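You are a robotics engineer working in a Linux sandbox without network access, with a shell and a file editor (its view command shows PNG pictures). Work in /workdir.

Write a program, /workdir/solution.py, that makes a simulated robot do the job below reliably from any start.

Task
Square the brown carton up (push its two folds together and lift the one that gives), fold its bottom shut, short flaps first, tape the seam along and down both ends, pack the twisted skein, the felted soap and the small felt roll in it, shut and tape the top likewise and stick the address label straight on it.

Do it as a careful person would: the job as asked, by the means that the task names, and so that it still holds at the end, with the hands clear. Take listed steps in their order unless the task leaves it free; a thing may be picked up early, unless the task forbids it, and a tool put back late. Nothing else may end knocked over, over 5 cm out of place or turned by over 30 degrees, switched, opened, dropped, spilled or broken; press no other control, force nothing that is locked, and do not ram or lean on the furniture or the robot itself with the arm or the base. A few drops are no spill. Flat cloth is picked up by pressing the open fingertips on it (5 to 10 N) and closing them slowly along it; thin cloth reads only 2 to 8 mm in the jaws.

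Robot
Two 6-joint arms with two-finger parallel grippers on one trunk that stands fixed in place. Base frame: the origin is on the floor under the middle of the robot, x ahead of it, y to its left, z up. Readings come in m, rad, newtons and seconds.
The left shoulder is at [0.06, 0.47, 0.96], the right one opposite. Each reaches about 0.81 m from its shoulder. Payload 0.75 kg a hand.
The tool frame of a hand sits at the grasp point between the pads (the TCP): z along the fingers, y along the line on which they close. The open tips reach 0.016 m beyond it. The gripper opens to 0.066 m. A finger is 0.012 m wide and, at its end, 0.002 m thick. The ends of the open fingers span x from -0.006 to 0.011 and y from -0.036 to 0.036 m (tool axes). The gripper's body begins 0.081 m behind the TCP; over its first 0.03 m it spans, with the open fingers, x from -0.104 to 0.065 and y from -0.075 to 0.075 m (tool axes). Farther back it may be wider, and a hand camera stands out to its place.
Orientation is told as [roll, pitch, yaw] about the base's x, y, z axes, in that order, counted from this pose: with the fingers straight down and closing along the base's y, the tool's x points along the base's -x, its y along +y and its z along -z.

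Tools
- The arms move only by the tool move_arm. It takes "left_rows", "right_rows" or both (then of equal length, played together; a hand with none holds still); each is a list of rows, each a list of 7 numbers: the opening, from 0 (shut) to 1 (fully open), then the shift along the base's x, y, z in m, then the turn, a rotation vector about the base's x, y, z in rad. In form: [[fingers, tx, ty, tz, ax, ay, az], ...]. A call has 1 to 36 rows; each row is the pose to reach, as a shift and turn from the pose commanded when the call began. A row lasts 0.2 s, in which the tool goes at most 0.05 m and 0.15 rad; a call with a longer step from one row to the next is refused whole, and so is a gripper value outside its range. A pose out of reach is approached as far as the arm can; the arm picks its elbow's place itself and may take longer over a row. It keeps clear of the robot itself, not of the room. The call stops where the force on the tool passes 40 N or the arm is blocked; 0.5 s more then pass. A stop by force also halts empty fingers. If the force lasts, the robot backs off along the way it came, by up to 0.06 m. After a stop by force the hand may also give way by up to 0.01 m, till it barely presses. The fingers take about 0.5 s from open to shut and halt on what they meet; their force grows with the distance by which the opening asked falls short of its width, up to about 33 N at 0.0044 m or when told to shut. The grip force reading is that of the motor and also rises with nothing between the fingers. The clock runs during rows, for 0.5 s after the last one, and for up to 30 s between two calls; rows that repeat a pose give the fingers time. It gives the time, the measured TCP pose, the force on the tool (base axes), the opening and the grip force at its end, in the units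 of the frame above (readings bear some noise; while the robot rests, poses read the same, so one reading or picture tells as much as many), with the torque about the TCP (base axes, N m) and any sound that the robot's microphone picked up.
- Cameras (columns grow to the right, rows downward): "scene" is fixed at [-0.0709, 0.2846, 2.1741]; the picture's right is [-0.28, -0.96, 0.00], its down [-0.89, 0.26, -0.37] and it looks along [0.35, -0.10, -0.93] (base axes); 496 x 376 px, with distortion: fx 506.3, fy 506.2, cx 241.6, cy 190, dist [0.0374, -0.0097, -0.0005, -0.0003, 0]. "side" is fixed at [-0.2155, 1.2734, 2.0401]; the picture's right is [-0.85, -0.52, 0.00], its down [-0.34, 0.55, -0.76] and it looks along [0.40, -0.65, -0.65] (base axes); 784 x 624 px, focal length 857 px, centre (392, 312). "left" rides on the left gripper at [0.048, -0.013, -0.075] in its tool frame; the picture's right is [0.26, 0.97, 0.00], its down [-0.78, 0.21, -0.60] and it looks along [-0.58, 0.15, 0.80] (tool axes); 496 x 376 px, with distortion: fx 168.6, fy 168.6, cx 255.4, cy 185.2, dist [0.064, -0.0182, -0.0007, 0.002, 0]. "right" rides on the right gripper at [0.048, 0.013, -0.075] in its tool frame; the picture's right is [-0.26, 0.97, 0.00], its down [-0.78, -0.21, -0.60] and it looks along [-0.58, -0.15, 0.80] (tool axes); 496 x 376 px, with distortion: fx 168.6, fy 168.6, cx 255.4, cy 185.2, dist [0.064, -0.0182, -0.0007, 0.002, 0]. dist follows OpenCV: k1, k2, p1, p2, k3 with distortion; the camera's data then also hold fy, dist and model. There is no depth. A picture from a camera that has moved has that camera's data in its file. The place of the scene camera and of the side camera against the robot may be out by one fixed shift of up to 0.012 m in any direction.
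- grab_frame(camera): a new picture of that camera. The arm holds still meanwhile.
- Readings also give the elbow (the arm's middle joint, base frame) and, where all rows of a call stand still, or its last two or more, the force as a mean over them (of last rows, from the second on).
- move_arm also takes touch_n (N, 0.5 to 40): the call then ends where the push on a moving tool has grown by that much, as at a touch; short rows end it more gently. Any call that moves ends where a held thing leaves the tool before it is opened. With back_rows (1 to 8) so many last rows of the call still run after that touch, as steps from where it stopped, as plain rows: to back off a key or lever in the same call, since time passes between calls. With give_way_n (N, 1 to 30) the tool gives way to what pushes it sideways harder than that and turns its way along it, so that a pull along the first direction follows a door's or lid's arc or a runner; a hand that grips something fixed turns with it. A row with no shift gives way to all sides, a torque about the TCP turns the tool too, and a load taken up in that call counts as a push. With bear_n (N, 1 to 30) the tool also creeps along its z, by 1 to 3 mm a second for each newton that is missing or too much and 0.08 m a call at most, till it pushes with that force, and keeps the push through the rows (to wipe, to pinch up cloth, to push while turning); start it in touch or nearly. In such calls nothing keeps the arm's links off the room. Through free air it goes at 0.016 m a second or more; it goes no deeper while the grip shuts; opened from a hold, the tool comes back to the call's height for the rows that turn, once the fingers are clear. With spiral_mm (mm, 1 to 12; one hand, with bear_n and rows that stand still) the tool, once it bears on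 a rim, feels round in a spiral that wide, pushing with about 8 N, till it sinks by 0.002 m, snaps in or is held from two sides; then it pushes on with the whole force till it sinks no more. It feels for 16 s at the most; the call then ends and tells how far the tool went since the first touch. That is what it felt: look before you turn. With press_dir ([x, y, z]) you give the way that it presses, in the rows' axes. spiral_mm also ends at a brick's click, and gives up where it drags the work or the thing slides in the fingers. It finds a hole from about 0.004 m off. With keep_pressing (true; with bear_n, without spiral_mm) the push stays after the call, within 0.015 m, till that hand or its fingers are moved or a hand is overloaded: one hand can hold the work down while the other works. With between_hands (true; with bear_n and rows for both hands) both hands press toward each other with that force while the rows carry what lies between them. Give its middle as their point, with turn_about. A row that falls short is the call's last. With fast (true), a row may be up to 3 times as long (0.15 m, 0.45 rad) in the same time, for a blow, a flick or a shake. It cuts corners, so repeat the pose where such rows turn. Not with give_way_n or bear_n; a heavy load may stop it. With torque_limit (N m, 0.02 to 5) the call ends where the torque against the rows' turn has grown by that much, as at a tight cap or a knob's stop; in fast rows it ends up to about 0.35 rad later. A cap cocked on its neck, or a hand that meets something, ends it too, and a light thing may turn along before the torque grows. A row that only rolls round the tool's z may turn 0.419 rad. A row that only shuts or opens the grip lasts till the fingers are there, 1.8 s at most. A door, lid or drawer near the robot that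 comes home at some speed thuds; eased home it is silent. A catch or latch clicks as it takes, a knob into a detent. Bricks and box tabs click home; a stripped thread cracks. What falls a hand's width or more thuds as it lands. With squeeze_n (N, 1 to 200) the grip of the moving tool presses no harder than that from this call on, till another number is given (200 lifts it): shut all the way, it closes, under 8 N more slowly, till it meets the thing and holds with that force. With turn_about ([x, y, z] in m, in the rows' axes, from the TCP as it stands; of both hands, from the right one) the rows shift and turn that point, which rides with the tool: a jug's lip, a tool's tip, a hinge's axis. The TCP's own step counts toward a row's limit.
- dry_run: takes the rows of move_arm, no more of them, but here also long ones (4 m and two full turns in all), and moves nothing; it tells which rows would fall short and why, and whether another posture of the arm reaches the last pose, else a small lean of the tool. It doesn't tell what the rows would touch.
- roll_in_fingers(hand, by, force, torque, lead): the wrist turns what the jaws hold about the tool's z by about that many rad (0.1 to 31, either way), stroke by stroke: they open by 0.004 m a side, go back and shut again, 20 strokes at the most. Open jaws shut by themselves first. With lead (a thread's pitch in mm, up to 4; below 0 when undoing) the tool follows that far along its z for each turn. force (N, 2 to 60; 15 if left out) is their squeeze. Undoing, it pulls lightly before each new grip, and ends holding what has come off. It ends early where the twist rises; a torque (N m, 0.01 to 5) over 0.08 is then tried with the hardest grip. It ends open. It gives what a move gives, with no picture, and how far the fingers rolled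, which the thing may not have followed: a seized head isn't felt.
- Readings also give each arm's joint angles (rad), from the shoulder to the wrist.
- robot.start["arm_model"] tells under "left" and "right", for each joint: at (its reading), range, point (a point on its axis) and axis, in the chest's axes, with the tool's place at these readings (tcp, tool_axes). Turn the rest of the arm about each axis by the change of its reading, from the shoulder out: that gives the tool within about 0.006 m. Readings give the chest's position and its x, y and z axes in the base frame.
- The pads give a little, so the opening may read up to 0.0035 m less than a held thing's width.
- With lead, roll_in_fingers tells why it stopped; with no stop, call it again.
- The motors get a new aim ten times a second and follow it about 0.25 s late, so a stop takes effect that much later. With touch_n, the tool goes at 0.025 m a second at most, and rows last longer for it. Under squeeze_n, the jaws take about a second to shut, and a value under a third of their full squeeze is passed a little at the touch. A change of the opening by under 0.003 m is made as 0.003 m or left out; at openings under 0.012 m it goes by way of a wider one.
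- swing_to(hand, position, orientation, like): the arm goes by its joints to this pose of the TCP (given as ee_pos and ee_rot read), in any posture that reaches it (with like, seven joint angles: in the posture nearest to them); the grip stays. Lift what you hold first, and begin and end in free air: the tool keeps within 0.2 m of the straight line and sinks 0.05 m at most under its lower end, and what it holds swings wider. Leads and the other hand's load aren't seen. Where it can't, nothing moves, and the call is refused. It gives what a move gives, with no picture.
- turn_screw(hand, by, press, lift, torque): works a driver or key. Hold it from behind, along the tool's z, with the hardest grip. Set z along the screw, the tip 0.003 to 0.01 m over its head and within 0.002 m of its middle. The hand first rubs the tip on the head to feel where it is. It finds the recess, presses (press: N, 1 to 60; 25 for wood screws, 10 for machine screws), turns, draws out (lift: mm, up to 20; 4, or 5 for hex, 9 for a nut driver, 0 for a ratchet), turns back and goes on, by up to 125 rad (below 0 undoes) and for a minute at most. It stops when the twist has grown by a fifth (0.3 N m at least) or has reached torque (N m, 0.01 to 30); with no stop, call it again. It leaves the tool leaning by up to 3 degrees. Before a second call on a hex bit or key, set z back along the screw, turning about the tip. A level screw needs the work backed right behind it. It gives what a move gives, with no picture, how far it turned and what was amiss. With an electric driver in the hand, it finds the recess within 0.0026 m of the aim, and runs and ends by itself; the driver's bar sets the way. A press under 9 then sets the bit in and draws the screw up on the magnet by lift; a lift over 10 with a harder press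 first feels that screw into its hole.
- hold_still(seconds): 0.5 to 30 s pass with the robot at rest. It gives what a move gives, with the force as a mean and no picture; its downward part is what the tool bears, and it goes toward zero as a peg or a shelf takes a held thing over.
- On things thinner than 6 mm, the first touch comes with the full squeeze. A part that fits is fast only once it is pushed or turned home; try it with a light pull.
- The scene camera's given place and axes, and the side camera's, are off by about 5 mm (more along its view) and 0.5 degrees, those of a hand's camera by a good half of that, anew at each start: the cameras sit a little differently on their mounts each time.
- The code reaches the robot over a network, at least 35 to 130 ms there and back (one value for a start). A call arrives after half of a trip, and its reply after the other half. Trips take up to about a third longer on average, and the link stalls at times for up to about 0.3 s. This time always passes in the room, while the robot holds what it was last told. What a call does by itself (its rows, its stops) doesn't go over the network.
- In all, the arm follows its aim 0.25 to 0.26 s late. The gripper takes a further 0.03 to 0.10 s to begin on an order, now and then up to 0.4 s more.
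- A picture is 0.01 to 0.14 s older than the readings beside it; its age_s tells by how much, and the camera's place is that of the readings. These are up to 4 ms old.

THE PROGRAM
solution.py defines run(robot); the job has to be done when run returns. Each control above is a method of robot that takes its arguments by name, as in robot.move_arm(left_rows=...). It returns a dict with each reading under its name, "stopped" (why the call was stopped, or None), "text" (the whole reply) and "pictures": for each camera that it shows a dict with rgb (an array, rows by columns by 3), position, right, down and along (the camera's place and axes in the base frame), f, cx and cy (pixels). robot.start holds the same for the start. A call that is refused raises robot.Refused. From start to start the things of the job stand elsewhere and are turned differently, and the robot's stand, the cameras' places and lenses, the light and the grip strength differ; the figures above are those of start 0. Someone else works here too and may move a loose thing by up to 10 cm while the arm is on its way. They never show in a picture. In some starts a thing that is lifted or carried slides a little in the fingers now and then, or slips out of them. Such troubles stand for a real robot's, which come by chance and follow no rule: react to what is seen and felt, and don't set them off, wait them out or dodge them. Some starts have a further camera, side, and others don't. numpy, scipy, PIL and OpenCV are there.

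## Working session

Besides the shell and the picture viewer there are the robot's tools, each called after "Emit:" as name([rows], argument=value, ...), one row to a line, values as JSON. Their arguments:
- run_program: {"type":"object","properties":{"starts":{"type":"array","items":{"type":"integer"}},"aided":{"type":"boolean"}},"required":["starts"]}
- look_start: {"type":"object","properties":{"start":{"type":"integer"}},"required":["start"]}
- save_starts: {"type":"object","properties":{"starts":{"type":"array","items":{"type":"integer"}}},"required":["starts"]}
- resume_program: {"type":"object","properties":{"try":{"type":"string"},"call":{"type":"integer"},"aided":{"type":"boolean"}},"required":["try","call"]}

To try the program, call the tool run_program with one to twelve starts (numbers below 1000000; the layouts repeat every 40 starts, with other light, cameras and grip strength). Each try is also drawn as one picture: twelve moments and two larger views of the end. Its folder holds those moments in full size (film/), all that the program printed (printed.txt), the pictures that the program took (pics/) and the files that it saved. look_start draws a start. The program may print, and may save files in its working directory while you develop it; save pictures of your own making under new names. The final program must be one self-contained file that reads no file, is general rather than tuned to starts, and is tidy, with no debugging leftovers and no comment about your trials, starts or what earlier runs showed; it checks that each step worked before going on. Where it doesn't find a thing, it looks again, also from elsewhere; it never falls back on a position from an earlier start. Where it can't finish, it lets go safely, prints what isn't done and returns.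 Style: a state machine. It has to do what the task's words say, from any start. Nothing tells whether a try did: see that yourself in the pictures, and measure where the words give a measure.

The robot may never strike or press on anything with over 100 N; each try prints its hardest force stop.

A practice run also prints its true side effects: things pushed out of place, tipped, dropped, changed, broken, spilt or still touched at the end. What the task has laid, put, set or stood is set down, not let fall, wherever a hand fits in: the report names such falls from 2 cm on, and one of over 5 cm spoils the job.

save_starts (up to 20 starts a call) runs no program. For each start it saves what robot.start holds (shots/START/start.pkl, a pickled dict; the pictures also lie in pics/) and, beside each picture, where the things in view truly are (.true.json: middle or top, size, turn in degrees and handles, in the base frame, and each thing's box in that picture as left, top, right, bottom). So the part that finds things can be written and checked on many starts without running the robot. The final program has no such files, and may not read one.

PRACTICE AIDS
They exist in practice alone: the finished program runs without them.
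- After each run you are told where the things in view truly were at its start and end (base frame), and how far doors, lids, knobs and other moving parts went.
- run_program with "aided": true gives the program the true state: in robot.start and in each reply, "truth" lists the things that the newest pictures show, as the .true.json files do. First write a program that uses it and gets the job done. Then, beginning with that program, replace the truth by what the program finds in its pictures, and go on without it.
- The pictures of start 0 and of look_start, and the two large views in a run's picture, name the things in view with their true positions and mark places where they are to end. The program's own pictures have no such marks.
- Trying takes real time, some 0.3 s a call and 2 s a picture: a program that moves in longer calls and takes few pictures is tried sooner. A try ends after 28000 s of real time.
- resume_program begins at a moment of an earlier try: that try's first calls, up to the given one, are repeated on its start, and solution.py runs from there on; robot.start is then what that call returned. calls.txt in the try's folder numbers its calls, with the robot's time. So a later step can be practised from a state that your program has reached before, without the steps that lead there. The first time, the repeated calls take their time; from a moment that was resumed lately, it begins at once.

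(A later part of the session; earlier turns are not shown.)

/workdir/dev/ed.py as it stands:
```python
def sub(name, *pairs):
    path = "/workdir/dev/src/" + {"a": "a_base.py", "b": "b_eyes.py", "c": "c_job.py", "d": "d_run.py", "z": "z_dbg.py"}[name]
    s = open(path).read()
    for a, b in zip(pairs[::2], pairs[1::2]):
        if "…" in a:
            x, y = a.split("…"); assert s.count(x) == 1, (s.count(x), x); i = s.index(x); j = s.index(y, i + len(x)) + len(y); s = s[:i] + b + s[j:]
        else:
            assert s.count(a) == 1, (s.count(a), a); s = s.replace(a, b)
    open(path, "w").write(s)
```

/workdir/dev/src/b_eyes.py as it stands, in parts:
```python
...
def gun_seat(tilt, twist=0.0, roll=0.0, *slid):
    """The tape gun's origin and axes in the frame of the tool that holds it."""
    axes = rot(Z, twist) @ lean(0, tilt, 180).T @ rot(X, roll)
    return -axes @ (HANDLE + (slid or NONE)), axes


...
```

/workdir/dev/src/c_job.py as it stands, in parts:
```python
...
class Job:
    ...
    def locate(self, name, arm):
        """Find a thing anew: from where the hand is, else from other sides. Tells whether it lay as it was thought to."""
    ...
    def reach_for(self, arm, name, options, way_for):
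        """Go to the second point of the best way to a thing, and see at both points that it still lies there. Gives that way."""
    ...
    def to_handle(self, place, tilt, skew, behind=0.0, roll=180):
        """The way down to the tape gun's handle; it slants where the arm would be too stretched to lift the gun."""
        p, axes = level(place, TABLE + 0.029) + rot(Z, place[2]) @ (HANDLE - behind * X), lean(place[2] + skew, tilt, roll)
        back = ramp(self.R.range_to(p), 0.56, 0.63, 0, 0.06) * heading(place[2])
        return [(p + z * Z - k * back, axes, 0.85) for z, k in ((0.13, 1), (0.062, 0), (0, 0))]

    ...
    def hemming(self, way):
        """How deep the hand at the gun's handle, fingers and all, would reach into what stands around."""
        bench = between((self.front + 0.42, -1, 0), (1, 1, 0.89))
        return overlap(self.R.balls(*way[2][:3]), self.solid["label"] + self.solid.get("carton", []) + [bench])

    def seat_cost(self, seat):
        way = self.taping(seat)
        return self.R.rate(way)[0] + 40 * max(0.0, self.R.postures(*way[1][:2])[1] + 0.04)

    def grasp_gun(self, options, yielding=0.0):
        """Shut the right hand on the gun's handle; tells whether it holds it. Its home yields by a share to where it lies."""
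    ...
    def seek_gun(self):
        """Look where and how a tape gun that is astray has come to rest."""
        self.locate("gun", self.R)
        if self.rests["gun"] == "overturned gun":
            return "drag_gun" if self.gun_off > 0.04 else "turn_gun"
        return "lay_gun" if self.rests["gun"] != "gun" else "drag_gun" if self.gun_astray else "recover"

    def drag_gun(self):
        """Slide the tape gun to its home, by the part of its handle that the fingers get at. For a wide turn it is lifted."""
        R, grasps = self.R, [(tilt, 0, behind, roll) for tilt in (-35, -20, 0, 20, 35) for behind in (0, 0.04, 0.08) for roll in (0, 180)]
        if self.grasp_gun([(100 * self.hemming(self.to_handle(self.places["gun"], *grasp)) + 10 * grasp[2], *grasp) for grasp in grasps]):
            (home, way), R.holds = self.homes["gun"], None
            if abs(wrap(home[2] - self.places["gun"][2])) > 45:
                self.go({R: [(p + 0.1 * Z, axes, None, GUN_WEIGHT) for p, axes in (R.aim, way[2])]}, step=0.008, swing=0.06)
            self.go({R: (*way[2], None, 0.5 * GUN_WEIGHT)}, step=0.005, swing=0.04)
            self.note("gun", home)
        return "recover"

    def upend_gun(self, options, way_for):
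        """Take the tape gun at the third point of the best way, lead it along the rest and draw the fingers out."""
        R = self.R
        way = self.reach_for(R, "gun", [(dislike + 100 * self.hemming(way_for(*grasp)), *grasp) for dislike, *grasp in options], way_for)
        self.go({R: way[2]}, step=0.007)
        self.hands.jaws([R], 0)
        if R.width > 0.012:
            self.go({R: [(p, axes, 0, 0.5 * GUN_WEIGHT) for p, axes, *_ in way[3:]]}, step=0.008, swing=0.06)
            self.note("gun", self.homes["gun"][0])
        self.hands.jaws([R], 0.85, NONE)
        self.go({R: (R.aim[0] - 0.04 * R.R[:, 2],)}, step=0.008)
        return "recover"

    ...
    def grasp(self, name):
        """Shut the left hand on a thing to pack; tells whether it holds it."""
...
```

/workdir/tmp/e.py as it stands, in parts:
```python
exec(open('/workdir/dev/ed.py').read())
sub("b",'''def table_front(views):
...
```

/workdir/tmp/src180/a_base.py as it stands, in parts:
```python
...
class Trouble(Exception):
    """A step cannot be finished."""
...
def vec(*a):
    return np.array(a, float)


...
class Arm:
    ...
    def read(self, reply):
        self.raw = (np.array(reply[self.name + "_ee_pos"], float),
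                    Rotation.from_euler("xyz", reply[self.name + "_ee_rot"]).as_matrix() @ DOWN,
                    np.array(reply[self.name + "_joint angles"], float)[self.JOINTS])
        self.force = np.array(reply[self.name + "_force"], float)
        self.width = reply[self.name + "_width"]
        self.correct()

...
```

```bash
cd /workdir && for r in 190_start12 190_start5 190_start3; do echo == $r; cat runs/$r/printed.txt | head -40; ls runs/$r runs/$r/film | head -40 | tr '\n' ' '; echo; done; ls runs/190_start12/pics | tail -30 | tr '\n' ' '
```

```text
== 190_start12
home [ 0.51 -0.25 -5.6 ] 0.29
 s1 None
seek_gun: the gun is not to be seen
  REACH let_go:1638 right short 0.029 to [ 0.353 -0.071  0.984] q [ 1.02  0.83  0.58 -0.24  2.07  2.51]
   end None gun
survey@0 make_room@31 -> done
runs/190_start12: calls.txt film film.png forces.txt log.txt pics printed.txt solution.py spot034.pkl spot036.pkl spot051.pkl spot054.pkl spot057.pkl spot060.pkl spot065.pkl spot068.pkl spot071.pkl spot074.pkl spot079.pkl spot082.pkl spot085.pkl spot088.pkl spot093.pkl spot096.pkl spot099.pkl spot102.pkl spot107.pkl spot110.pkl spot113.pkl spot116.pkl spot121.pkl spot124.pkl spot127.pkl spot130.pkl spot135.pkl spot138.pkl spot141.pkl spot144.pkl spot149.pkl 
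== 190_start5
home [ 0.53 -0.13 10.26] 0.28
 s1 [0.526, -0.19, 0.769] 135 t0
   end [0.53, -0.129, 0.769] 10 t0 gun
 s1 [0.481, -0.174, 0.789] 148 t90
  choose right [0.0, 0.0, 0.06] [ 0.5  0.8  0.7  0.   1.6 -2.1] 4.10
   end [0.534, -0.124, 0.769] 10 t0 gun
 s1 [0.606, -0.106, 0.789] -174 t90
  REACH reach_for:1339 right short 0.052 to [ 0.645 -0.122  0.86 ] q [ 0.61  1.06  0.58 -0.28  1.05 -2.57]
   end [0.537, -0.127, 0.769] 10 t0 gun
 s1 [0.454, -0.197, 0.767] -176 t176
   end [0.543, -0.12, 0.769] 8 t0 gun
 s0 None
seek_gun: the gun is not to be seen
   end None gun
survey@0 make_room@32 drag_gun@51 lay_gun@81 drag_gun@97 lay_gun@125 drag_gun@143 drag_gun@172 drag_gun@188 turn_gun@209 -> done
runs/190_start5: calls.txt film film.png forces.txt log.txt pics printed.txt solution.py spot035.pkl spot037.pkl spot051.pkl spot054.pkl spot056.pkl spot068.pkl spot070.pkl spot081.pkl spot084.pkl spot097.pkl spot100.pkl spot102.pkl spot112.pkl spot114.pkl spot125.pkl spot128.pkl spot143.pkl spot146.pkl spot148.pkl spot159.pkl spot161.pkl spot172.pkl spot175.pkl spot178.pkl spot188.pkl spot191.pkl spot197.pkl spot209.pkl spot212.pkl spot228.pkl spot235.pkl 
== 190_start3
home [ 0.44 -0.23 22.72] 0.16
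 s1 [0.614, -0.093, 0.769] 139 t0
  choose right [-35.0, 0.0, 0.0, 0.0] [ 0.6  1.   0.6 -0.6  1.4 -1.7] 27.21
  STOP 56 in row 9 (right hand): the force on the tool passed its limit at 49 N (the reading
drag_gun: stopped in row 9 (right hand): the force on the tool passed its limit at 49 N (t
  REACH let_go:1638 right short 0.008 to [ 0.595 -0.196  0.979] q [ 0.66  0.88  0.58 -0.62  1.56 -1.75]
   end [0.614, -0.093, 0.769] 139 t0 gun
survey@0 make_room@32 drag_gun@54 drag_gun@61 drag_gun@75 drag_gun@89 drag_gun@103 drag_gun@117 drag_gun@131 drag_gun@145 -> done
runs/190_start3: calls.txt film film.png forces.txt log.txt pics printed.txt solution.py spot035.pkl spot037.pkl spot051.pkl spot054.pkl spot061.pkl spot064.pkl spot068.pkl spot075.pkl spot078.pkl spot082.pkl spot089.pkl spot092.pkl spot096.pkl spot103.pkl spot106.pkl spot110.pkl spot117.pkl spot120.pkl spot124.pkl spot131.pkl spot134.pkl spot138.pkl spot145.pkl spot148.pkl spot152.pkl state000.key state000.pkl state032.key state032.pkl state040.key state040.pkl 
153_scene.json 153_scene.png 155_right.json 155_right.png 156_scene.json 156_scene.png 158_right.json 158_right.png 159_scene.json 159_scene.png 163_right.json 163_right.png 164_scene.json 164_scene.png 166_right.json 166_right.png 167_scene.json 167_scene.png 169_right.json 169_right.png 170_scene.json 170_scene.png 172_right.json 172_right.png 173_scene.json 173_scene.png 177_scene.json 177_scene.png 178_right.json 178_right.png 
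```

```bash
cd /workdir && sed -n 300,560p dev/src/a_base.py
```

```text
            local = np.vstack([local, fingers, self.load])
        return np.column_stack([p + local[:, :3] @ R.T, local[:, 3]])

    def blocks(self):
        """The hand and forearm, where they are aimed, as obstacles for the other arm."""
        p, R = self.aim
        points = self.fk(self.aim_q)[2]
        spans = [((-0.02, -0.077, -0.115), (0.02, 0.077, -0.076)), ((-0.12, -0.025, -0.14), (0.066, 0.025, -0.08)),
                 ((-0.04, -0.04, -0.24), (0.04, 0.04, -0.1)),
                 ((-0.02, -0.02 - self.grip * JAWS / 2, -0.08), (0.025, 0.02 + self.grip * JAWS / 2, -0.02))]
        hand = [(p + R @ np.add(low, high) / 2, R, np.subtract(high, low) / 2) for low, high in spans]
        return hand + [block(points[4] + (points[2] - points[4]) * k, 0, [0.07] * 3) for k in (0.2, 0.4, 0.6)]

    def strain(self, poses, q):
        """What it costs in reach, joint room and turning of the wrist to lead the tool from a posture through these poses."""
        worst, turned = 0.0, 0.0
        for p, R, *_ in poses:
            last, (q, beyond) = q, self.follow(p, R, q)
            tight = np.maximum(0.0, 0.2 - self.room(q))
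            worst = max(worst, 100 * max(0.0, beyond) + 10 * max(0.0, beyond + 0.052) + 20 * np.dot(tight, tight)
                        + np.interp(abs(q[4]), [0, 0.25, 0.5], [1.7, 0.2, 0]))
            turned += abs(q[3] - last[3])
        return worst + 0.1 * turned

    def rate(self, poses):
        """The least cost of these poses, with that of getting to the posture to begin in; and that posture."""
        return min(((self.strain(poses, q) + 0.03 * norm(q - self.aim_q) + 0.2 * (q[4] * self.aim_q[4] < 0) + 0.5 * (q[4] < 0), q)
                    for q in self.postures(*poses[0][:2])[0]), key=lambda rated: rated[0])


class Hands:
    """Moves one arm or both through way points, each (position, axes, opening, push); None keeps a part."""

    PACE = vec(16, 16, 14, 9, 10, 9)

    def __init__(self, robot):
        self.robot, self.heard = robot, ""
        self.L, self.R = Arm("left", robot.start), Arm("right", robot.start)
        self.solid = {"table": [between((0.15, -1, 0), (1, 1, TABLE))],
                      "stand": [between((-0.5, -0.7, 0), (0.195, 0.7, 0.862))],
                      "shoulders": [block(arm.shoulder - 0.04 * Z, 0, (0.16, 0.16, 0.2)) for arm in (self.L, self.R)]}

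    def other(self, arm):
        return self.R if arm is self.L else self.L

    @staticmethod
    def fill(ways, now, step, swing):
        """Cut the ways into rows of equal number.

        A shoulder starts to rise gently, and stays slow while its arm is stretched, or its strain would read as a blow.
        A push is let go slowly, or the card may cling to the fingertip.
        """
        rows, speed = {arm: [] for arm in ways}, 0.0
        for i in range(max(map(len, ways.values()))):
            goal = {}
            for arm, way in ways.items():
                given = (*way[min(i, len(way) - 1)], None, None, None)
                goal[arm] = tuple(old if new is None else new for old, new in zip(now[arm], given))
            turns = {arm: rotvec(goal[arm][1] @ now[arm][1].T) for arm in ways}
            easing = any(norm(now[arm][3]) > 4.5 and not goal[arm][3].any() for arm in ways)
            n = max(max(norm(goal[arm][0] - now[arm][0]) / (0.003 if easing else step), norm(turns[arm]) / swing,
                        norm(goal[arm][3] - now[arm][3]) / 2.5) for arm in ways)
            rise = max(1e-9, *(arm.droop(*now[arm][:2]) - arm.droop(*goal[arm][:2]) for arm in ways))
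            shares, fastest = [], ramp(max(arm.postures(*now[arm][:2])[1] for arm in ways), -0.06, -0.025, 0.09, 0.022)
            while sum(shares) < 1 - 1e-6:
                speed = min(rise / max(n, 1.0), speed + 0.012, fastest)
                shares.append(speed / rise)
            for arm in ways:
                (p, R, _, push), (target, _, grip, pushed) = now[arm], goal[arm]
                rows[arm] += [(p + (target - p) * k, turn(turns[arm] * k) @ R, grip, push + (pushed - push) * k)
                              for k in np.cumsum(shares) / sum(shares)]
            now = goal
        return rows

    def play(self, rows, gain):
        """Send rows to the robot. Where it ends the call early, gives the reason and the number of the last row played."""
        asked, lists = {arm: [arm.cmd] for arm in (self.L, self.R)}, {}
        for arm in rows:
            lists[arm.name + "_rows"] = []
            for p, axes, arm.grip, arm.push in rows[arm]:
                (cp, cR), (lp, lR) = arm.row(p, axes, gain), asked[arm][-1]
                shift, rv = cp - lp, rotvec(cR @ lR.T)
                cp = lp + shift / max(1.0, norm(shift) / 0.049)
                cR = turn(rv / max(1.0, norm(rv) / 0.147)) @ lR
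                asked[arm].append((cp, cR))
                lists[arm.name + "_rows"].append([float(v) for v in (arm.grip, *(cp - arm.cmd[0]), *rotvec(cR @ arm.cmd[1].T))])
            arm.cmd = asked[arm][-1]
        reply = self.robot.move_arm(**lists)
        self.note(reply)
        short = re.search(r"\w+ hand out of reach.*", reply["text"])
        why = reply["stopped"] or short and max(arm.miss for arm in rows) > 0.012 and short.group()
        if not why:
            return None, None
        played = int((re.findall(r"row (\d+)", why) or [1])[0])
        for arm, poses in asked.items():
            arm.halt(poses[played - 1:played + 1] if arm in rows else poses * 2, "measured one" in why)
            arm.grip = rows[arm][played - 1][2] if arm in rows else arm.grip
        return why, played - 1

    def go(self, ways, step=0.03, swing=0.11, free=False, gain=5.0, patience=3):
        """Raises Stopped where the robot ends the motion early for a reason that matters. free: the hands end in free air."""
        ways = {arm: [way] if isinstance(way, tuple) else list(way) for arm, way in ways.items()}
        now = {arm: (*arm.aim, arm.grip, arm.push) for arm in (self.L, self.R)}
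        rows = self.fill(ways, now, step, swing)
        for first in range(0, max(map(len, rows.values())), 36):
            why, last = self.play({arm: rows[arm][first:first + 36] for arm in ways}, gain)
            if why:
                rest = {arm: rows[arm][first + last + 1:] or rows[arm][-1:] if arm in ways else [now[arm]] for arm in now}
                if not (patience and any(arm.shrugs_off(why, rest[arm][0]) for arm in now)):
                    raise Stopped(why)
                self.go(rest, step, swing, False, gain, patience - 1)
                break
        if free:
            for arm in ways:
                arm.learn(0.5)

    def note(self, reply):
        self.L.read(reply)
        self.R.read(reply)
        self.heard += "".join(re.findall(r"heard:(.*)", reply["text"]))

    def jaws(self, arms, grip, push=None):
        """Open or shut the fingers where they stand; a hard squeeze may count as a block, and is then finished."""
        for arm in arms:
            arm.holds, arm.load = None, np.zeros((0, 4))
        for _ in range(2):
            with contextlib.suppress(Stopped):
                return self.go({arm: [(None, None, grip, push)] * 4 for arm in arms})

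    def settle(self, *arms, within=0.0015):
        """Correct hands that are in free air till they rest at their aims."""
        for _ in range(3):
            off = [arm for arm in arms if arm.miss > within]
            if not off:
                return
            for arm in off:
                arm.learn(0.9)
                arm.aim_q = arm.ik(arm.p, arm.R)[0]
            self.go({arm: arm.aim for arm in off}, gain=12.0)

    def creep(self, goals, steps):
        """Move level in short steps, and correct the height after each."""
        starts = {arm: arm.aim[0] for arm in goals}
        for k in np.arange(1, steps + 1) / steps:
            self.go({arm: (level(starts[arm] + k * (p - starts[arm]), p[2]), *more) for arm, (p, *more) in goals.items()}, step=0.004)
            for arm in goals:
                arm.steer(Z)

    def lower(self, arm, depth):
        """Go down in steps by at most this much, till the hand lags because something bears it."""
        lag = arm.p[2] - arm.aim[0][2]
        for _ in range(round(depth / 0.007)):
            self.go({arm: (arm.aim[0] - 0.007 * Z,)})
            if arm.p[2] - arm.aim[0][2] > lag + 0.005:
                return

    def obstacles(self, arm, ignore=()):
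        found = [] if "hand" in ignore else self.other(arm).blocks()
        return found + [b for name, blocks in self.solid.items() if name not in ignore for b in blocks]

    def sample(self, arm, way):
        return self.fill({arm: way}, {arm: (*way[0][:2], arm.grip, NONE)}, 0.05, 0.25)[arm]

    def rate(self, arm, way, ignore=()):
        """What a way costs in reach, joint room and overlap of the hand's body with things."""
        poses = self.sample(arm, way)
        cost, first = arm.rate(poses)
        balls = np.vstack([arm.balls(p, R) for p, R, *_ in poses])
        return cost + 80 * overlap(balls, self.obstacles(arm, ignore)), first

    def choose(self, arm, options, way_for, ignore=()):
        """Of options (dislike, arguments for way_for), the arguments of the cheapest way, its posture and its cost."""
        best = None
        for dislike, *arguments in sorted(options, key=lambda o: o[0]):
            if best and dislike >= best[2]:
                break
            cost, first = self.rate(arm, way_for(*arguments), ignore)
            if not best or dislike + cost < best[2]:
                best = arguments, first, dislike + cost
        return best

    def enter(self, arm, options, way_for, ignore=()):
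        """Travel to the first point of the cheapest way and give its arguments."""
        arguments, first, _ = self.choose(arm, options, way_for, ignore)
        self.travel({arm: way_for(*arguments)[0]}, {arm: first})
        return arguments

    def route(self, arm, goal, q, grip):
        """Postures that lead to q with least overlap: directly, over higher points or by the arm's own side."""
        blocks, widest = self.obstacles(arm), max(grip, arm.grip)

        def raised(pose, near, up, back):
            back = max(back, 1.2 * arm.postures(pose[0] + up * Z, pose[1])[1] + 0.02)
            return arm.ik(pose[0] + up * Z + back * unit(level(arm.shoulder - pose[0], 0)), pose[1], near)[0]

        def steps(stops, pace):
            out = []
            for a, b in zip([arm.aim_q] + stops, stops):
                n = max(1, math.ceil(np.abs((b - a) * pace).max()))
                out += [a + (b - a) * k / n for k in range(1, n + 1)]
            return out

        def reach(postures):
            return depths(np.vstack([arm.balls(*arm.pose(s), widest) for s in postures]) + vec(0, 0, 0, 0.02), blocks)

        lifts = ((0.08, 0.0), (0.16, 0.06))
        starts = [[]] + [[raised(arm.aim, arm.aim_q, *lift)] for lift in lifts]
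        ends = [[]] + [[raised(goal, q, *lift)] for lift in lifts]
        aside = np.r_[arm.ik(vec(0.3, 0.36 * arm.side, 1.1), lean(0, 20))[0][:3], (arm.aim_q + q)[3:] / 2]
        routes = [a + middle + b + [q] for middle in ([], [aside]) for a in starts for b in ends]
        best, unavoidable = None, reach([arm.aim_q, q])
        for stops in sorted(routes, key=lambda stops: len(steps(stops, self.PACE))):
            depth = (reach(steps(stops, self.PACE)) - unavoidable).max()
            if not best or depth < best[0] - 0.002:
                best = depth, stops
            if depth < 0.002:
                break
        return steps(best[1], self.PACE)

    def flip(self, arm, q):
        """Rows cannot lead the wrist through its straight position, but a swing by the joints can. Tells whether it did."""
        p, R = arm.command(*arm.pose(q), q)
        try:
            reply = self.robot.swing_to(hand=arm.name, position=p.tolist(), like=np.insert(q - arm.offset, 2, 0.0).tolist(),
                                        orientation=Rotation.from_matrix(R @ DOWN).as_euler("xyz").tolist())
        except self.robot.Refused:
            return False
        self.note(reply)
        arm.aim, arm.aim_q, arm.cmd = arm.pose(q), q, (p, R)
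        if reply["stopped"]:
            arm.halt([arm.cmd] * 2, True)
            raise Stopped(reply["stopped"])
        return True

    def flip_aside(self, arm):
        """Bend the wrist the other way high up on the arm's own side."""
        before = np.r_[arm.ik(vec(0.4, 0.4 * arm.side, 1.2), lean(0, 50))[0][:3], 0, 0.3 * np.sign(arm.aim_q[4]), 0]
        self.travel({arm: arm.pose(before)}, {arm: before})
        if not self.flip(arm, before * vec(1, 1, 1, 1, -1, 1)):
            raise Stopped(f"the {arm.name} wrist does not swing over")

    def travel(self, goals, postures=None):
        """Go by the joints to way points in free air."""
        ways = {}
        for arm, goal in goals.items():
            p, R, grip, push = (*goal, None, None)[:4]
            q = arm.ik(p, R, (postures or {}).get(arm, arm.rate([goal])[1]))[0]
            route = [arm.aim_q] + self.route(arm, goal, q, arm.grip if grip is None else grip)
            ways[arm] = [(*arm.pose(s), grip, push) for s in route]
            if q[4] * arm.aim_q[4] < 0:
                bends = np.sign(q[4]) * np.array(route)[:, 4]
                before = max(np.flatnonzero(bends < -0.3), default=0)
                after = min(before + np.flatnonzero(bends[before:] > 0.3), default=len(route) - 1)
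                roomy = all(norm(pose[0] - self.other(arm).p) > 0.2 for pose in ways[arm][before:after + 1])
                if roomy:
                    self.go({arm: ways[arm][:before + 1]}, step=0.045, swing=0.14)
                if not (roomy and self.flip(arm, route[after])):
                    self.flip_aside(arm)
                    return self.travel(goals, {**(postures or {}), arm: q})
                ways[arm] = ways[arm][after:]
        self.go(ways, step=0.045, swing=0.14, free=True)
```

View /workdir/runs/190_start12/film.png

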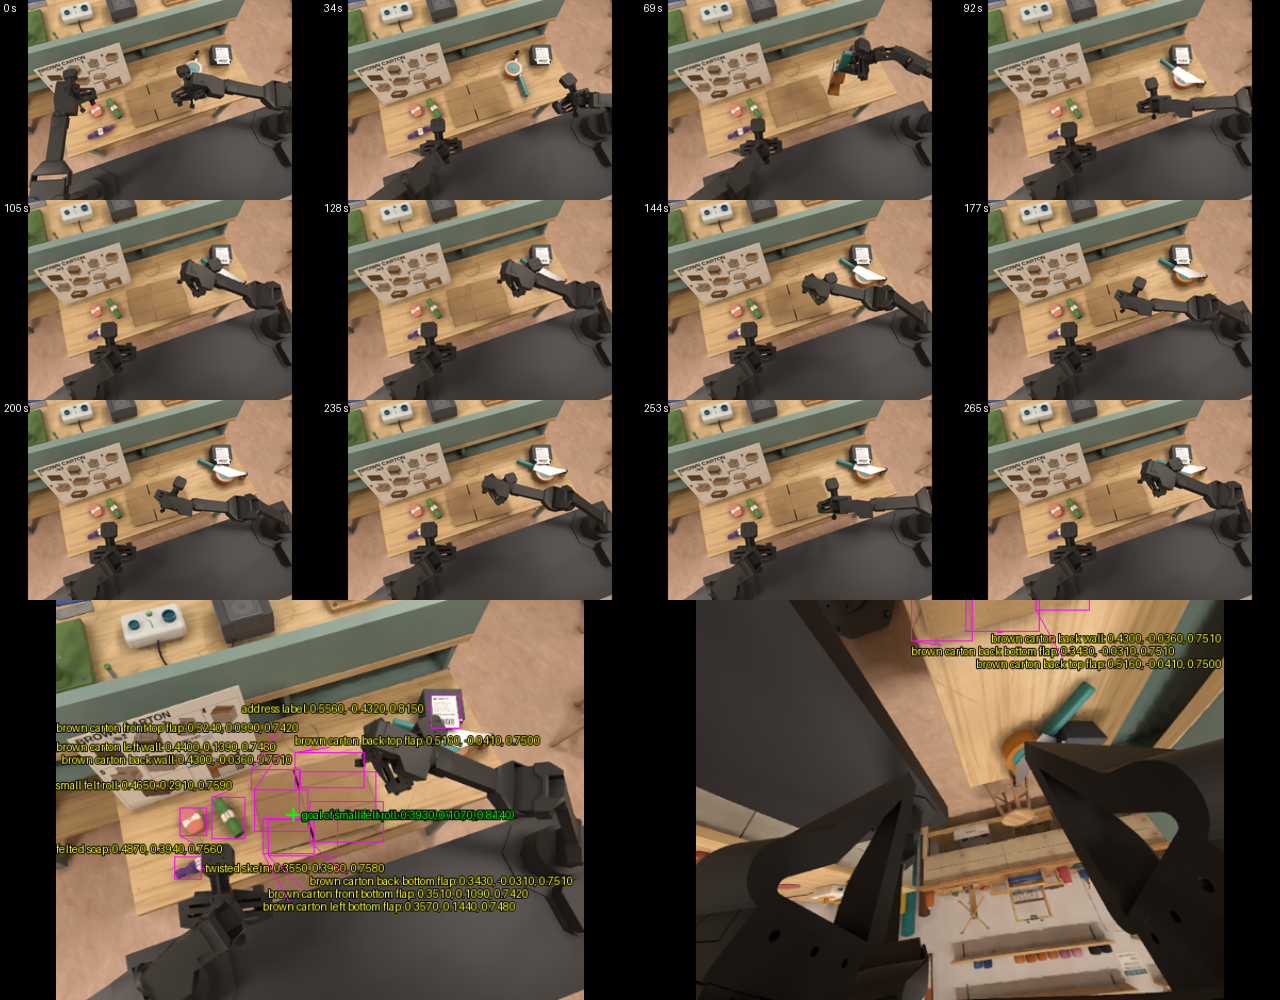

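View /workdir/runs/190_start5/film.png

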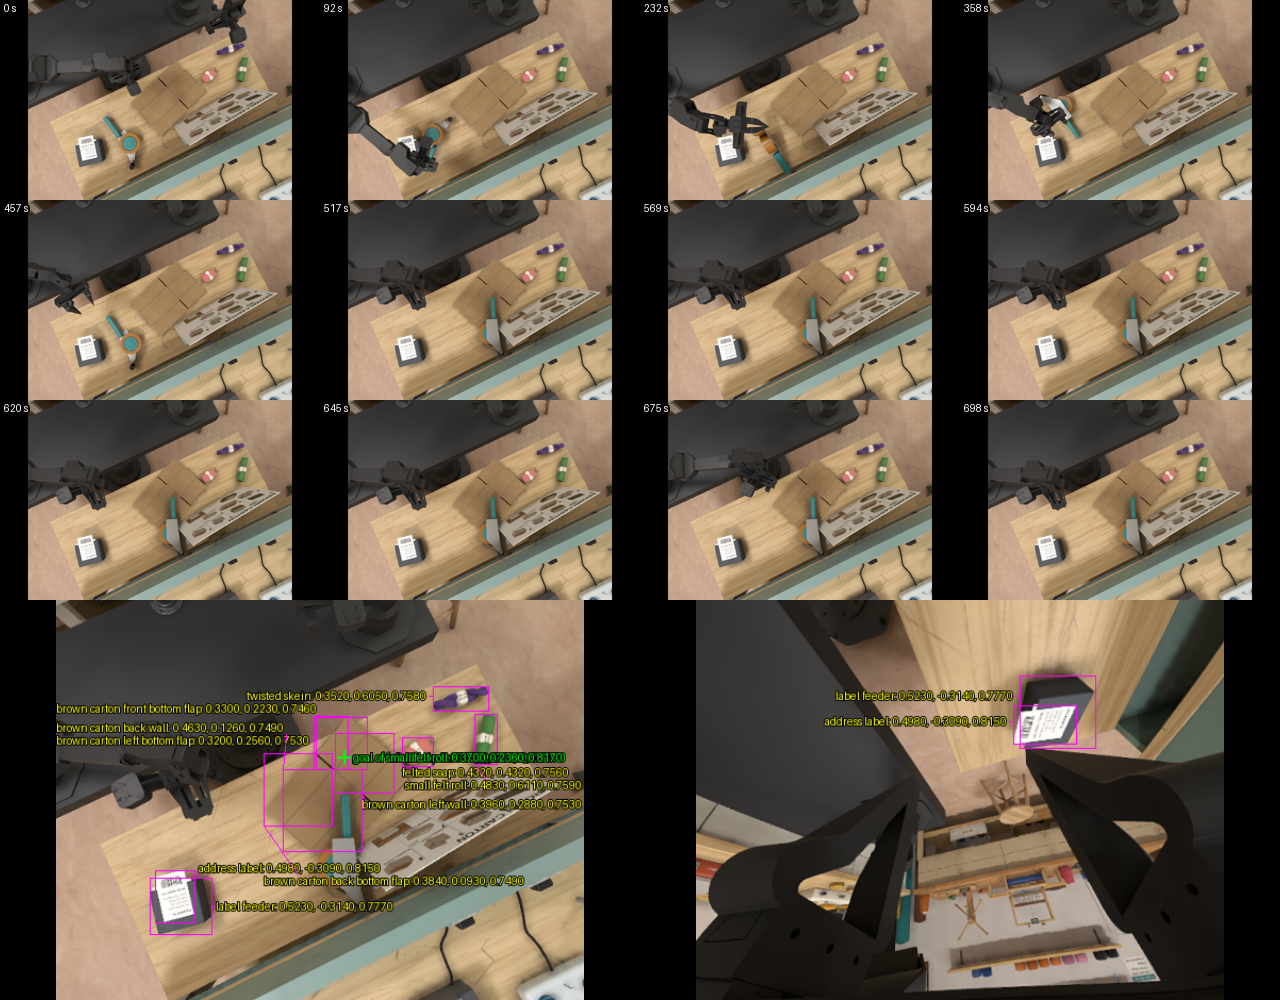

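```bash
cd /workdir && grep -n "SEEK\|spot\b" runs/190_start12/log.txt | head -12 | cut -c1-200; python3 - <<'EOF'
exec(open('/workdir/dev/ed.py').read())
sub("c", '''    def seat_cost(self, seat):''', '''    def roomy(self, options, way_for):
        """Of options to grasp the tape gun, those that the hand has room for; the tighter, the more disliked."""
        rated = [(self.hemming(way_for(*grasp)), dislike, grasp) for dislike, *grasp in options]
        options = [(dislike + 100 * depth, *grasp) for depth, dislike, grasp in rated if depth < 0.025]
        if not options:
            raise Trouble("the hand cannot get at the tape gun")
        return options

    def seat_cost(self, seat):''')
sub("c", '''        """Look where and how a tape gun that is astray has come to rest."""
        self.locate("gun", self.R)
        if self.rests["gun"] == "overturned gun":
''', '''        """Look where and how a tape gun that is astray has come to rest; if it does not show, in another part of the table."""
        try:
            self.locate("gun", self.R)
        except Unseen:
            self.places["gun"] = vec(self.front + 0.24, 0.1 if self.places["gun"][1] < -0.2 else -0.3, 90)
            return "recover"
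        if self.rests["gun"] == "overturned gun":
''')
sub("c", '''        R, grasps = self.R, [(tilt, 0, behind, roll) for tilt in (-35, -20, 0, 20, 35) for behind in (0, 0.04, 0.08) for roll in (0, 180)]
        if self.grasp_gun([(100 * self.hemming(self.to_handle(self.places["gun"], *grasp)) + 10 * grasp[2], *grasp) for grasp in grasps]):
''', '''        R = self.R
        options = [(10 * behind, tilt, 0, behind, roll) for tilt in (-35, -20, 0, 20, 35) for behind in (0, 0.04, 0.08) for roll in (0, 180)]
        if self.grasp_gun(self.roomy(options, lambda *grasp: self.to_handle(self.places["gun"], *grasp))):
''')
sub("c", '''        way = self.reach_for(R, "gun", [(dislike + 100 * self.hemming(way_for(*grasp)), *grasp) for dislike, *grasp in options], way_for)
''', '''        way = self.reach_for(R, "gun", self.roomy(options, way_for), way_for)
''')
sub("c", '''        R = self.R
        if not self.grasp_gun([(self.seat_cost(gun_seat(tilt))''', '''        R = self.R
        if self.rests["gun"] != "gun":
            return "give_up"
        if not self.grasp_gun([(self.seat_cost(gun_seat(tilt))''')
EOF
grep -n "def overlap" -A8 dev/src/a_base.py; grep -n "def depths" -A12 dev/src/a_base.py; grep -n "^def spot" -B32 -A30 dev/src/b_eyes.py
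```

```text
13:  spot skein [  0.363   0.393 -84.618] 0.80 err [ 8. -3.] -1
14:  spot soap [ 0.499  0.391 17.31 ] 0.74 err [12. -3.] 0
15:  spot roll [ 0.478  0.291 16.13 ] 0.78 err [13. -0.] 0
16:  spot gun [ 0.506 -0.246 -5.599] 0.68 err [-2. -0.] -1
17:  spot label [  0.556  -0.434 -20.794] 0.79 err [-0. -2.] -1
22:  spot gun [ 0.508 -0.247 -5.65 ] 0.57 err [-0. -1.] -1
24:  spot gun [ 0.505 -0.247 -5.523] 0.93 err [-3. -1.] -1
44:  spot gun [ 0.585 -0.229 60.662] 0.05 None
45:  spot standing gun [  0.421  -0.194 -93.146] 0.03 None
46:  spot upturned gun [  0.369  -0.168 -91.611] 0.04 None
47:  spot overturned gun [ 0.371 -0.226 -9.643] 0.26 None
49:  spot gun [ 0.506 -0.345 29.862] 0.25 err [50. 26.] 4
124:def overlap(balls, blocks):
125-    return depths(balls, blocks).max(initial=0.0)
126-
127-
128-# ---------------------------------------------------------------- arms
129-
130-class Arm:
131-    """Kinematics, corrected readings and the running command of one arm."""
132-
114:def depths(balls, blocks):
115-    """How deep the balls (rows of x, y, z, radius) reach into each of the blocks."""
116-    found = []
117-    for middle, axes, half in blocks:
118-        out = np.abs((balls[:, :3] - middle) @ axes) - half
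119-        gap = np.linalg.norm(np.maximum(out, 0), axis=1) + np.minimum(out.max(axis=1), 0) - balls[:, 3]
120-        found.append(max(0.0, -gap.min()))
121-    return np.array(found)
122-
123-
124-def overlap(balls, blocks):
125-    return depths(balls, blocks).max(initial=0.0)
126-
211-        shifts = play * y[len(start):].reshape(-1, 3) if play else np.zeros((len(views), 3))
212-        return start + y[:len(start)] * spread, shifts
213-
214-    def gaps(y):
215-        numbers, shifts = split(y)
216-        points = shape_of(numbers)[0]
217-        return np.concatenate([view.gaps(points[which] + shift, planes) for view, shift, (which, planes, _) in zip(views, shifts, found)])
218-
219-    for window in windows:
220-        shape = shape_of(split(y)[0])
221-        found = [view.edges(moved(shape, shift, np.eye(3)), window) for view, shift in zip(views, split(y)[1])]
222-        y = least_squares(lambda y: np.r_[soften(gaps(y), 1.5), 2 * y], y, max_nfev=5).x
223-        share = (np.abs(gaps(y)) < 1.5).sum() / (sum(f[2] for f in found) + 20)
224-    return split(y)[0], share
225-
226-
227-def stencil(part, yaw, cell, size):
228-    """Weights on a grid: 1 on the turned part, -1 in a margin round it."""
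229-    _, _, middle, half, radius, band = part
230-    steps = cell * np.arange(-size, size + 1)
231-    local = np.abs(np.stack(np.meshgrid(steps, steps, indexing="ij"), axis=-1) @ rot(Z, yaw)[:2, :2] - middle)
232-    out = local - half + radius
233-    gap = np.linalg.norm(np.maximum(out, 0), axis=2) + np.minimum(out.max(axis=2), 0) - radius
234-    weight = np.interp(gap, [-0.004, 0.004, 0.009, 0.013], [1, -1, -1, 0])
235-    return (weight * (local[..., 0] >= band)).astype(np.float32)
236-
237-
238-def period(name):
239-    """The turn after which a thing looks the same again."""
240-    return 360 if name.endswith("gun") else 180
241-
242-
243:def spot(name, views, guess, span, base=TABLE):
244-    """The place (x, y, yaw) of a thing within a span of a guess, by its colours; and how well it shows."""
245-    parts = PARTS[name]
246-    radius = max(norm(np.abs(part[2]) + part[3]) for part in parts) + 0.013
247-    place, yaws = vec(*guess[:2], 0), np.arange(-0.5, 0.5, 7.5 / period(name)) * period(name)
248-    for cell, span in ((0.005, span), (0.002, 0.016)):
249-        size, reach = round(radius / cell), round(span / cell)
250-        steps = cell * np.arange(-size - reach, size + reach + 1)
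251-        grid = np.stack(np.meshgrid(place[0] + steps, place[1] + steps, [base], indexing="ij"), axis=-1)[:, :, 0]
252-        scores, whole = 0.0, 0.0
253-        for part in parts:
254-            shown = np.array([view.shows(part[0], grid + part[1] * Z) for view in views])
255-            seen = np.abs(shown).sum(axis=0)
256-            evidence = ((shown.sum(axis=0) + seen) / (2 * seen + 1e-6) - 0.3 * (seen > 0)).astype(np.float32)
257-            stencils = [stencil(part, place[2] + yaw, cell, size) for yaw in yaws]
258-            scores = scores + np.array([cv2.matchTemplate(evidence, s, cv2.TM_CCORR) for s in stencils])
259-            whole += (stencils[0] * ((stencils[0] > 0) - 0.3)).sum()
260-        weight = np.maximum(0.0, scores - scores.max() + (1e-6 if cell > 0.002 else 0.04) * whole)
261-        shifts = steps[size:-size]
262-        place += [np.sum(weight * axis) / weight.sum() for axis in (shifts[:, None], shifts, yaws[:, None, None])]
263-        yaws = np.arange(-15, 15.1, 1.5)
264-    return place, scores.max() / whole
265-
266-
267-def label_offset(view, place):
268-    """How far the label on its dispenser lies off this place as one near view has it, and how well it shows."""
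269-    _, height, _, half, *_ = PARTS["label"][0]
270-    corners = [vec(a * half[0], b * half[1], height) for a, b in ((1, 1), (1, -1), (-1, -1), (-1, 1))]
271-    shape = outline([(corners[k - 1], corners[k], 20) for k in range(4)])
272-    view.robot[:] = 0
273-    view.log[:] = cv2.GaussianBlur(0.4 * view.mask("white"), (0, 0), 1.2)[..., None]
```

```bash
cd /workdir && grep -h -B1 -A3 "drag_gun" runs/1[5-8]*/log.txt 2>/dev/null | grep -i "choose" | awk '{print $NF}' | sort -n | tr '\n' ' ' | cut -c1-900; echo; sed -n 960,1225p dev/src/c_job.py
```

```text
0.01 0.01 0.02 0.03 0.03 0.03 0.04 0.04 0.05 0.05 0.08 0.08 0.09 0.09 0.47 0.73 0.88 0.88 2.41 6.55 

        self.hands.enter(self.R, [(0.0,)], lambda: self.taping(self.seat), ["carton", "hand"])
        laid = self.start_tape()
        if laid and self.L.grip:
            self.step_aside()
            self.steady()
        laid = laid and self.roll_tape(ALONG_THE_TOP[1:]) >= 4 and self.end_tape()
        self.tear_tape()
        if not laid and self.visits["tape"] % 2:
            return "right_gun"
        self.step_aside()
        return "put_gun"

    def put_gun(self):
        self.seat_gun()
        self.put_back(self.R)
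        return "check_tape"

    def check_tape(self):
        """Look at the seam and at both end walls; where no tape shows, from higher up either, another strip is laid."""
        carton, views = self.carton, []
        self.watch(self.L, self.R, flaps=[LEFT, RIGHT])
        for rise in (33, 46):
            self.hands.travel({arm: self.lookout(arm, carton.top - 0.04 * Z, bearing, rise, 0.26) for arm, bearing in ((self.L, 125), (self.R, 62))})
            views += self.eyes.look_all()
            shown = carton.tape_shown(views)
            if (shown[np.isfinite(shown)] > 0.17).all():
                self.taped.add(carton.pose)
                self.visits.clear()
                carton.flaps[:] = 90
                return self.next_step()
        return "shove" if self.astray else "fold_left"

    # ------------------------------------------------------------ turning the carton over

    def heave(self, after, along, heights, options):
        """Take the carton between both hands and move it into another pose. Options: dislike, spin and slant of a hand."""
        carton = self.carton

        def way(arm, spin, slant):
            inward = heading(carton.yaw - 90 * arm.side)
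            axes = rot(heading(carton.yaw + 90), -spin) @ lean(azimuth(inward), 90 - slant)
            p = tip_at(carton.middle + along * heading(carton.yaw) - 0.0735 * inward + 0.009 * Z, axes)[0]
            poses = self.swing(p, axes, after, heights, -1)
            pushes = [10 * heading(yaw - 90 * arm.side) for yaw in np.linspace(carton.yaw, after.yaw, len(poses))]
            end, last, out = poses[-1][0] + (after.lift - 0.003 - heights[-1]) * Z, poses[-1][1], -unit(pushes[-1])
            return ([(p - 0.05 * inward + 0.05 * Z, axes, 0.7, NONE), (p - 0.025 * inward, axes), (p - 0.003 * inward, axes), (p, axes, 0.7, pushes[0])]
                    + [(*pose, None, push) for pose, push in zip(poses, pushes)]
                    + [(end, last), (end, last, None, NONE), (end + 0.03 * out, last), (end + 0.05 * out + 0.07 * Z, last)])

        ways = {}
        for arm in (self.L, self.R):
            ways[arm] = way(arm, *self.hands.enter(arm, options, lambda *chosen: way(arm, *chosen), ["carton", "hand"]))
        self.confirm()
        self.go({arm: poses[1] for arm, poses in ways.items()}, free=True)
        self.expect(after)
        for part, step in ((slice(2, 4), 0.01), (slice(4, -4), 0.02), (slice(-4, -1), 0.008), (slice(-1, None), 0.03)):
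            self.go({arm: poses[part] for arm, poses in ways.items()}, step=step)
        return self.inspect()

    def shove(self):
        """Bring a carton whose flaps give no hold any more back to where it is taped."""
        after = self.carton.at(self.taping_berth())
        return self.heave(after, -0.01, [after.lift + 0.012] * 4, [(0.02 * slant, 0, slant) for slant in (10, 20, 30, 40, 55)])

    def tip_over(self):
        """Turn the carton onto its far end."""
        options = [(0.03 * abs(slant - 7) + 0.002 * abs(spin - 15), spin, slant) for spin in (-45, -15, 15, 45) for slant in (7, 12, 17)]
        return self.heave(Carton("on end", *self.berth(0, 0.05)), -0.05, (0.138, 0.162, 0.176, 0.179, 0.171, 0.153, 0.125), options)

    def set_upright(self):
        """Take the left flap and stand the carton on its taped bottom."""
        goals = {yaw: Carton("upright", *self.berth(yaw, self.packing_y)) for yaw in (-20, -10, 0, 10)}

        def onward(p, R, yaw):
            return self.swing(p, R, goals[yaw], (0.109, 0.135, 0.145, 0.142, 0.13, 0.112, 0.088, 0.052))

        options = [(0.01 * abs(tilt - 40) + 0.01 * abs(yaw + 20), 0.015, -tilt, roll, yaw)
                   for tilt in (20, 30, 40) for roll in (0, 180) for yaw in goals]
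        way, yaw = self.pinch(self.L, LEFT, options, onward)
        self.set_down(self.L, way, goals[yaw])
        self.let_go(self.L)
        return self.inspect()

    # ------------------------------------------------------------ packing

    def fetch(self):
        """Slide an open carton that has been moved back to where the left hand reaches into it."""
        after = self.carton.at(self.packing_berth())
        options = [(0.02 * abs(tilt), 0, tilt, roll) for tilt in (-20, 0, 20, 40) for roll in (0, 180)]
        self.pinch(self.R, RIGHT, options, lambda p, R: self.swing(p, R, after, [after.lift] * 3))
        self.carry(self.R, after.numbers[:3])
        self.let_go(self.R)
        return self.inspect()

    def both_sides(self, way_for):
        """Lead each hand along its way for the long flap on its side, both at once, so that their pushes cancel."""
        ways, options = {}, [(0.01 * abs(tilt - 15), tilt, roll) for tilt in (5, 15, 25, 35, 45) for roll in (0, 180)]
        for arm, flap in ((self.L, LEFT), (self.R, RIGHT)):
            ways[arm] = way_for(flap, *self.hands.enter(arm, options, lambda *chosen: way_for(flap, *chosen), ["carton", "hand"]))
        self.confirm()
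        self.go({arm: way[1] for arm, way in ways.items()}, free=True)
        self.go({arm: way[2:-1] for arm, way in ways.items()}, step=0.01)
        self.go({arm: way[-1] for arm, way in ways.items()})

    def spread(self):
        """Bend both long flaps outward, so that a hand fits between them, or else a short flap."""
        carton, limit = self.carton, -80 if self.to_pack else -20

        def bend(flap, tilt, roll):
            inward = carton.crease(flap)[2]
            axes = rot(np.cross(inward, Z), 20) @ lean(carton.yaw, tilt, roll)
            finger = 0.033 * axes[:, 1] * np.sign(axes[:, 1] @ inward)
            radius = 0.056 if carton.flaps[flap] > min(carton.flaps[[LEFT, RIGHT]]) + 8 else 0.046
            arc = [tip_at(carton.on_flap(flap, angle, radius, -0.002) - finger, axes, 1, 6 * (sin(angle) * Z - cos(angle) * inward))
                   for angle in np.linspace(carton.flaps[flap], limit, 7)]
            return ([(arc[0][0] + 0.02 * inward + z * Z, axes, 1, NONE) for z in (0.07, 0)] + arc
                    + [(arc[1][0] + 0.008 * inward + z * Z, axes, 1, NONE) for z in (0.005, 0.07)])

        self.both_sides(bend)
        carton.flaps[[LEFT, RIGHT]] = limit / 2
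        return self.inspect()

    def look_inside(self):
        """Note which things lie in the carton."""
        carton = self.carton
        self.hands.travel({self.L: tip_at(carton.middle + 0.15 * Z - 0.01 * heading(carton.yaw), lean(carton.yaw - 10, 14, 180), 1)})
        view = self.eyes.look(self.L)
        floor = level(carton.middle, TABLE + 0.035) + np.array([rot(Z, carton.yaw) @ vec(x, y, 0) for x in np.linspace(-0.1, 0.1, 41)
                                                                for y in np.linspace(-0.065, 0.065, 27)])
        self.packed |= {name for name in ITEMS if name in self.homes and (view.shows(PARTS[name][0][0], floor) > 0).sum() > 15}

    def grasp(self, name):
        """Shut the left hand on a thing to pack; tells whether it holds it."""
        L, (length, width, _) = self.L, SIZES[name]

        def take(turned, tilt):
            place, grip = self.places[name], min(1.0, (width + 0.022) / JAWS)
            return [tip_at(level(place, TABLE + z), lean(place[2] + turned, tilt), grip, NONE) for z in (0.11, 0.05, 0.007)]

        way = self.reach_for(L, name, [(0.03 * abs(tilt - 4), turned, tilt) for turned in (0, 180) for tilt in (-8, 4, 14)], take)
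        self.hands.settle(L, within=0.002)
        self.go({L: way[2]}, step=0.01)
        self.hands.jaws([L], 0)
        if not width - 0.014 < L.width < width + 0.005:
            self.hands.jaws([L], 1)
            self.go({L: way[0]})
            return False
        self.taken(L, name, self.places[name], way)
        L.load = np.array([(k * (length / 2 - 0.015), 0, 0.004, 0.028) for k in (-1, 0, 1)])
        return True

    def pick(self):
        """Take up the next thing that is not in the carton."""
        self.look_inside()
        if not self.to_pack:
            return self.inspect()
        if not self.grasp(self.to_pack[0]):
            return "pick"
        self.go({self.L: (self.L.aim[0] + 0.215 * Z,)}, step=0.015)
        self.watch(self.R)
        return self.next_step()

    def stow(self):
        """Lay the thing into the carton: two go side by side, the third in the groove between them."""
        L, carton, name = self.L, self.carton, self.L.holds
        along, aside, high = ITEMS[name]
        bed, seam = level(carton.middle) + rot(Z, carton.yaw) @ vec(along, aside, 0), heading(carton.yaw)
        shaft = [tip_at(bed + k * (0.007 + along) * -seam + z * Z, rot(seam, 410 * aside * slant) @ lean(carton.yaw, tilt))
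                 for k, z, slant, tilt in ((1, 0.222, 0, 22), (1, 0.14, 0, 14), (1, 0.09, 1, 10), (0, high + 0.01, 1, 2), (0, high, 1, 2))]
        self.hands.travel({L: shaft[0]})
        self.confirm()
        self.go({L: shaft[1:3]}, step=0.02, free=True)
        self.go({L: shaft[3:]}, step=0.012)
        self.hands.lower(L, high - 0.015)
        self.hands.jaws([L], min(1.0, (SIZES[name][1] + 0.009) / JAWS))
        self.go({L: [(L.aim[0] + 0.035 * Z,)] + shaft[2::-1]}, step=0.015)
        return "pick"

    def gather(self):
        """Bend both long flaps in, so that they spring back upright."""
        carton = self.carton

        def bend(flap, tilt, roll):
            inward = carton.crease(flap)[2]
            axes = rot(np.cross(inward, Z), 24) @ lean(carton.yaw, tilt, roll)
            arc = [tip_at(carton.on_flap(flap, angle, 0.048, 0.004) + min(0.0, 0.03 * sin(angle)) * inward, axes, 0, 4 * inward)
                   for angle in np.linspace(carton.flaps[flap], -8 - 0.55 * carton.flaps[flap], 7)]
            return ([(arc[0][0] - 0.015 * inward + z * Z, axes, 0, NONE) for z in (0.07, 0)] + arc
                    + [(arc[-1][0] - 0.05 * inward, axes, 0, NONE), (arc[-1][0] - 0.06 * inward + 0.07 * Z, axes)])

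        self.both_sides(bend)
        carton.flaps[[LEFT, RIGHT]] = AJAR
        return self.inspect()

    # ------------------------------------------------------------ labelling

    def laying(self, toward, axes):
        """The way that sets the hanging end of the label on the carton and lowers the rest after it."""
        end = self.carton.top + 0.052 * heading(toward) - 0.024 * heading(self.carton.yaw + 90)
        return [tip_at(end - 0.092 * cos(angle) * heading(toward) + (0.095 * sin(angle) + up) * Z, rot(Z, toward) @ axes)
                for angle, up in ((45, 0.035), (45, 0), (30, 0), (15, 0), (4, 0))]

    def label_on_top(self):
        """The place of the label on the carton, if it lies there."""
        views = [self.eyes.look(arm) for arm in (self.L, self.R) if not arm.holds] + [self.eyes.look()]
        place, score = spot("label", views, self.carton.top, 0.06, self.carton.top[2] - PARTS["label"][0][1])
        return place if score > 0.5 and not self.R.holds else None

    def take_label(self):
        """Pinch the label's free edge, slowly because a finger may meet the dispenser, and peel it off."""
        R = self.R
        if R.holds:
            return "stick_label"

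        def peel(skew, roll, turned):
            place, axes = self.places["label"], lean(0, 55, roll) @ rot(Y, skew)
            bite = self.label_bite + np.interp(skew, [-60, 0, 30, 60], [0.012, 0, 0, 0.005])
            edge, back = level(place, TABLE + 0.082) - bite * heading(place[2]), -rot(Z, place[2]) @ unit(level(axes[:, 2], 0) + 0.3 * X)
            way = [tip_at(edge + far * back + up * Z, rot(Z, place[2]) @ axes, 0.7) for far, up in ((0.06, 0.05), (0.04, 0), (0, 0), (0.01, 0.09))]
            return way + self.laying(self.carton.yaw + turned, axes)

        options = [(0.0003 * skew ** 2, skew, roll, turned) for skew in range(-60, 61, 15) for roll in (90, -90) for turned in (0, 180)]
        way = self.reach_for(R, "label", options, peel)
        self.hands.settle(R)
        off, share = label_offset(self.eyes.look(R), self.places["label"])
        self.go({R: (way[2][0] + off * (share > 0.45),)}, step=0.008)
        self.hands.settle(R, within=0.002)
        self.go({R: [(None, None, grip) for grip in np.linspace(0.4, 0.05, 8)]})
        self.hands.jaws([R], 0)
        R.holds, R.load, self.label_grip = "label", np.array([(0, 0, 0.075, 0.05)]), rot(Z, -self.places["label"][2]) @ R.R
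        caught = R.width > 0.0025
        if not caught:
            self.go({R: way[3][:2]}, step=0.008)
            if R.width > 0.00015 or not self.lies_before(R, "label"):
                return "stick_label"
        self.label_bite += 0.005 if caught else -0.004
        self.let_go(R)
        return "take_label"

    def reach_top(self, points):
        """Travel with the left hand to above the carton; gives the way of its fingertips down onto each point and up again."""
        def dabs(tilt, roll):
            return [tip_at(point + z * Z, lean(self.carton.yaw - 90, tilt, roll), 0.6, push * Z)
                    for point in points for z, push in ((0.025, 0), (0, -6), (0.025, 0))]

        return dabs(*self.hands.enter(self.L, [(0.02 * tilt, tilt, roll) for tilt in (15, 25, 35, 45) for roll in (0, 180)], dabs))

    def stick_label(self):
        """Lay the label along the seam, and hold it down while the right fingers slide off it."""
        L, R, carton = self.L, self.R, self.carton
        toward, = self.hands.enter(R, [(0.0, carton.yaw + turned) for turned in (0, 180)], lambda toward: self.laying(toward, self.label_grip))
        ahead, left = heading(toward), heading(carton.yaw + 90)
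        self.hands.settle(R)
        self.confirm()
        self.go({R: self.laying(toward, self.label_grip)[1:]}, step=0.006)
        way = self.reach_top([carton.top + 0.022 * ahead - 0.014 * left])
        self.go({L: way[1]}, step=0.005)
        self.hands.jaws([R], 0.15)
        self.go({R: (R.aim[0] - 0.04 * ahead,)}, step=0.004)
        self.go({R: (R.aim[0] - 0.02 * ahead - 0.08 * left + 0.05 * Z,), L: way[2]})
        return self.inspect()

    def press_label(self):
        """Press the label on all over, and see that it lies straight."""
        L, place = self.L, self.label_on_top()
        if place is not None:
```

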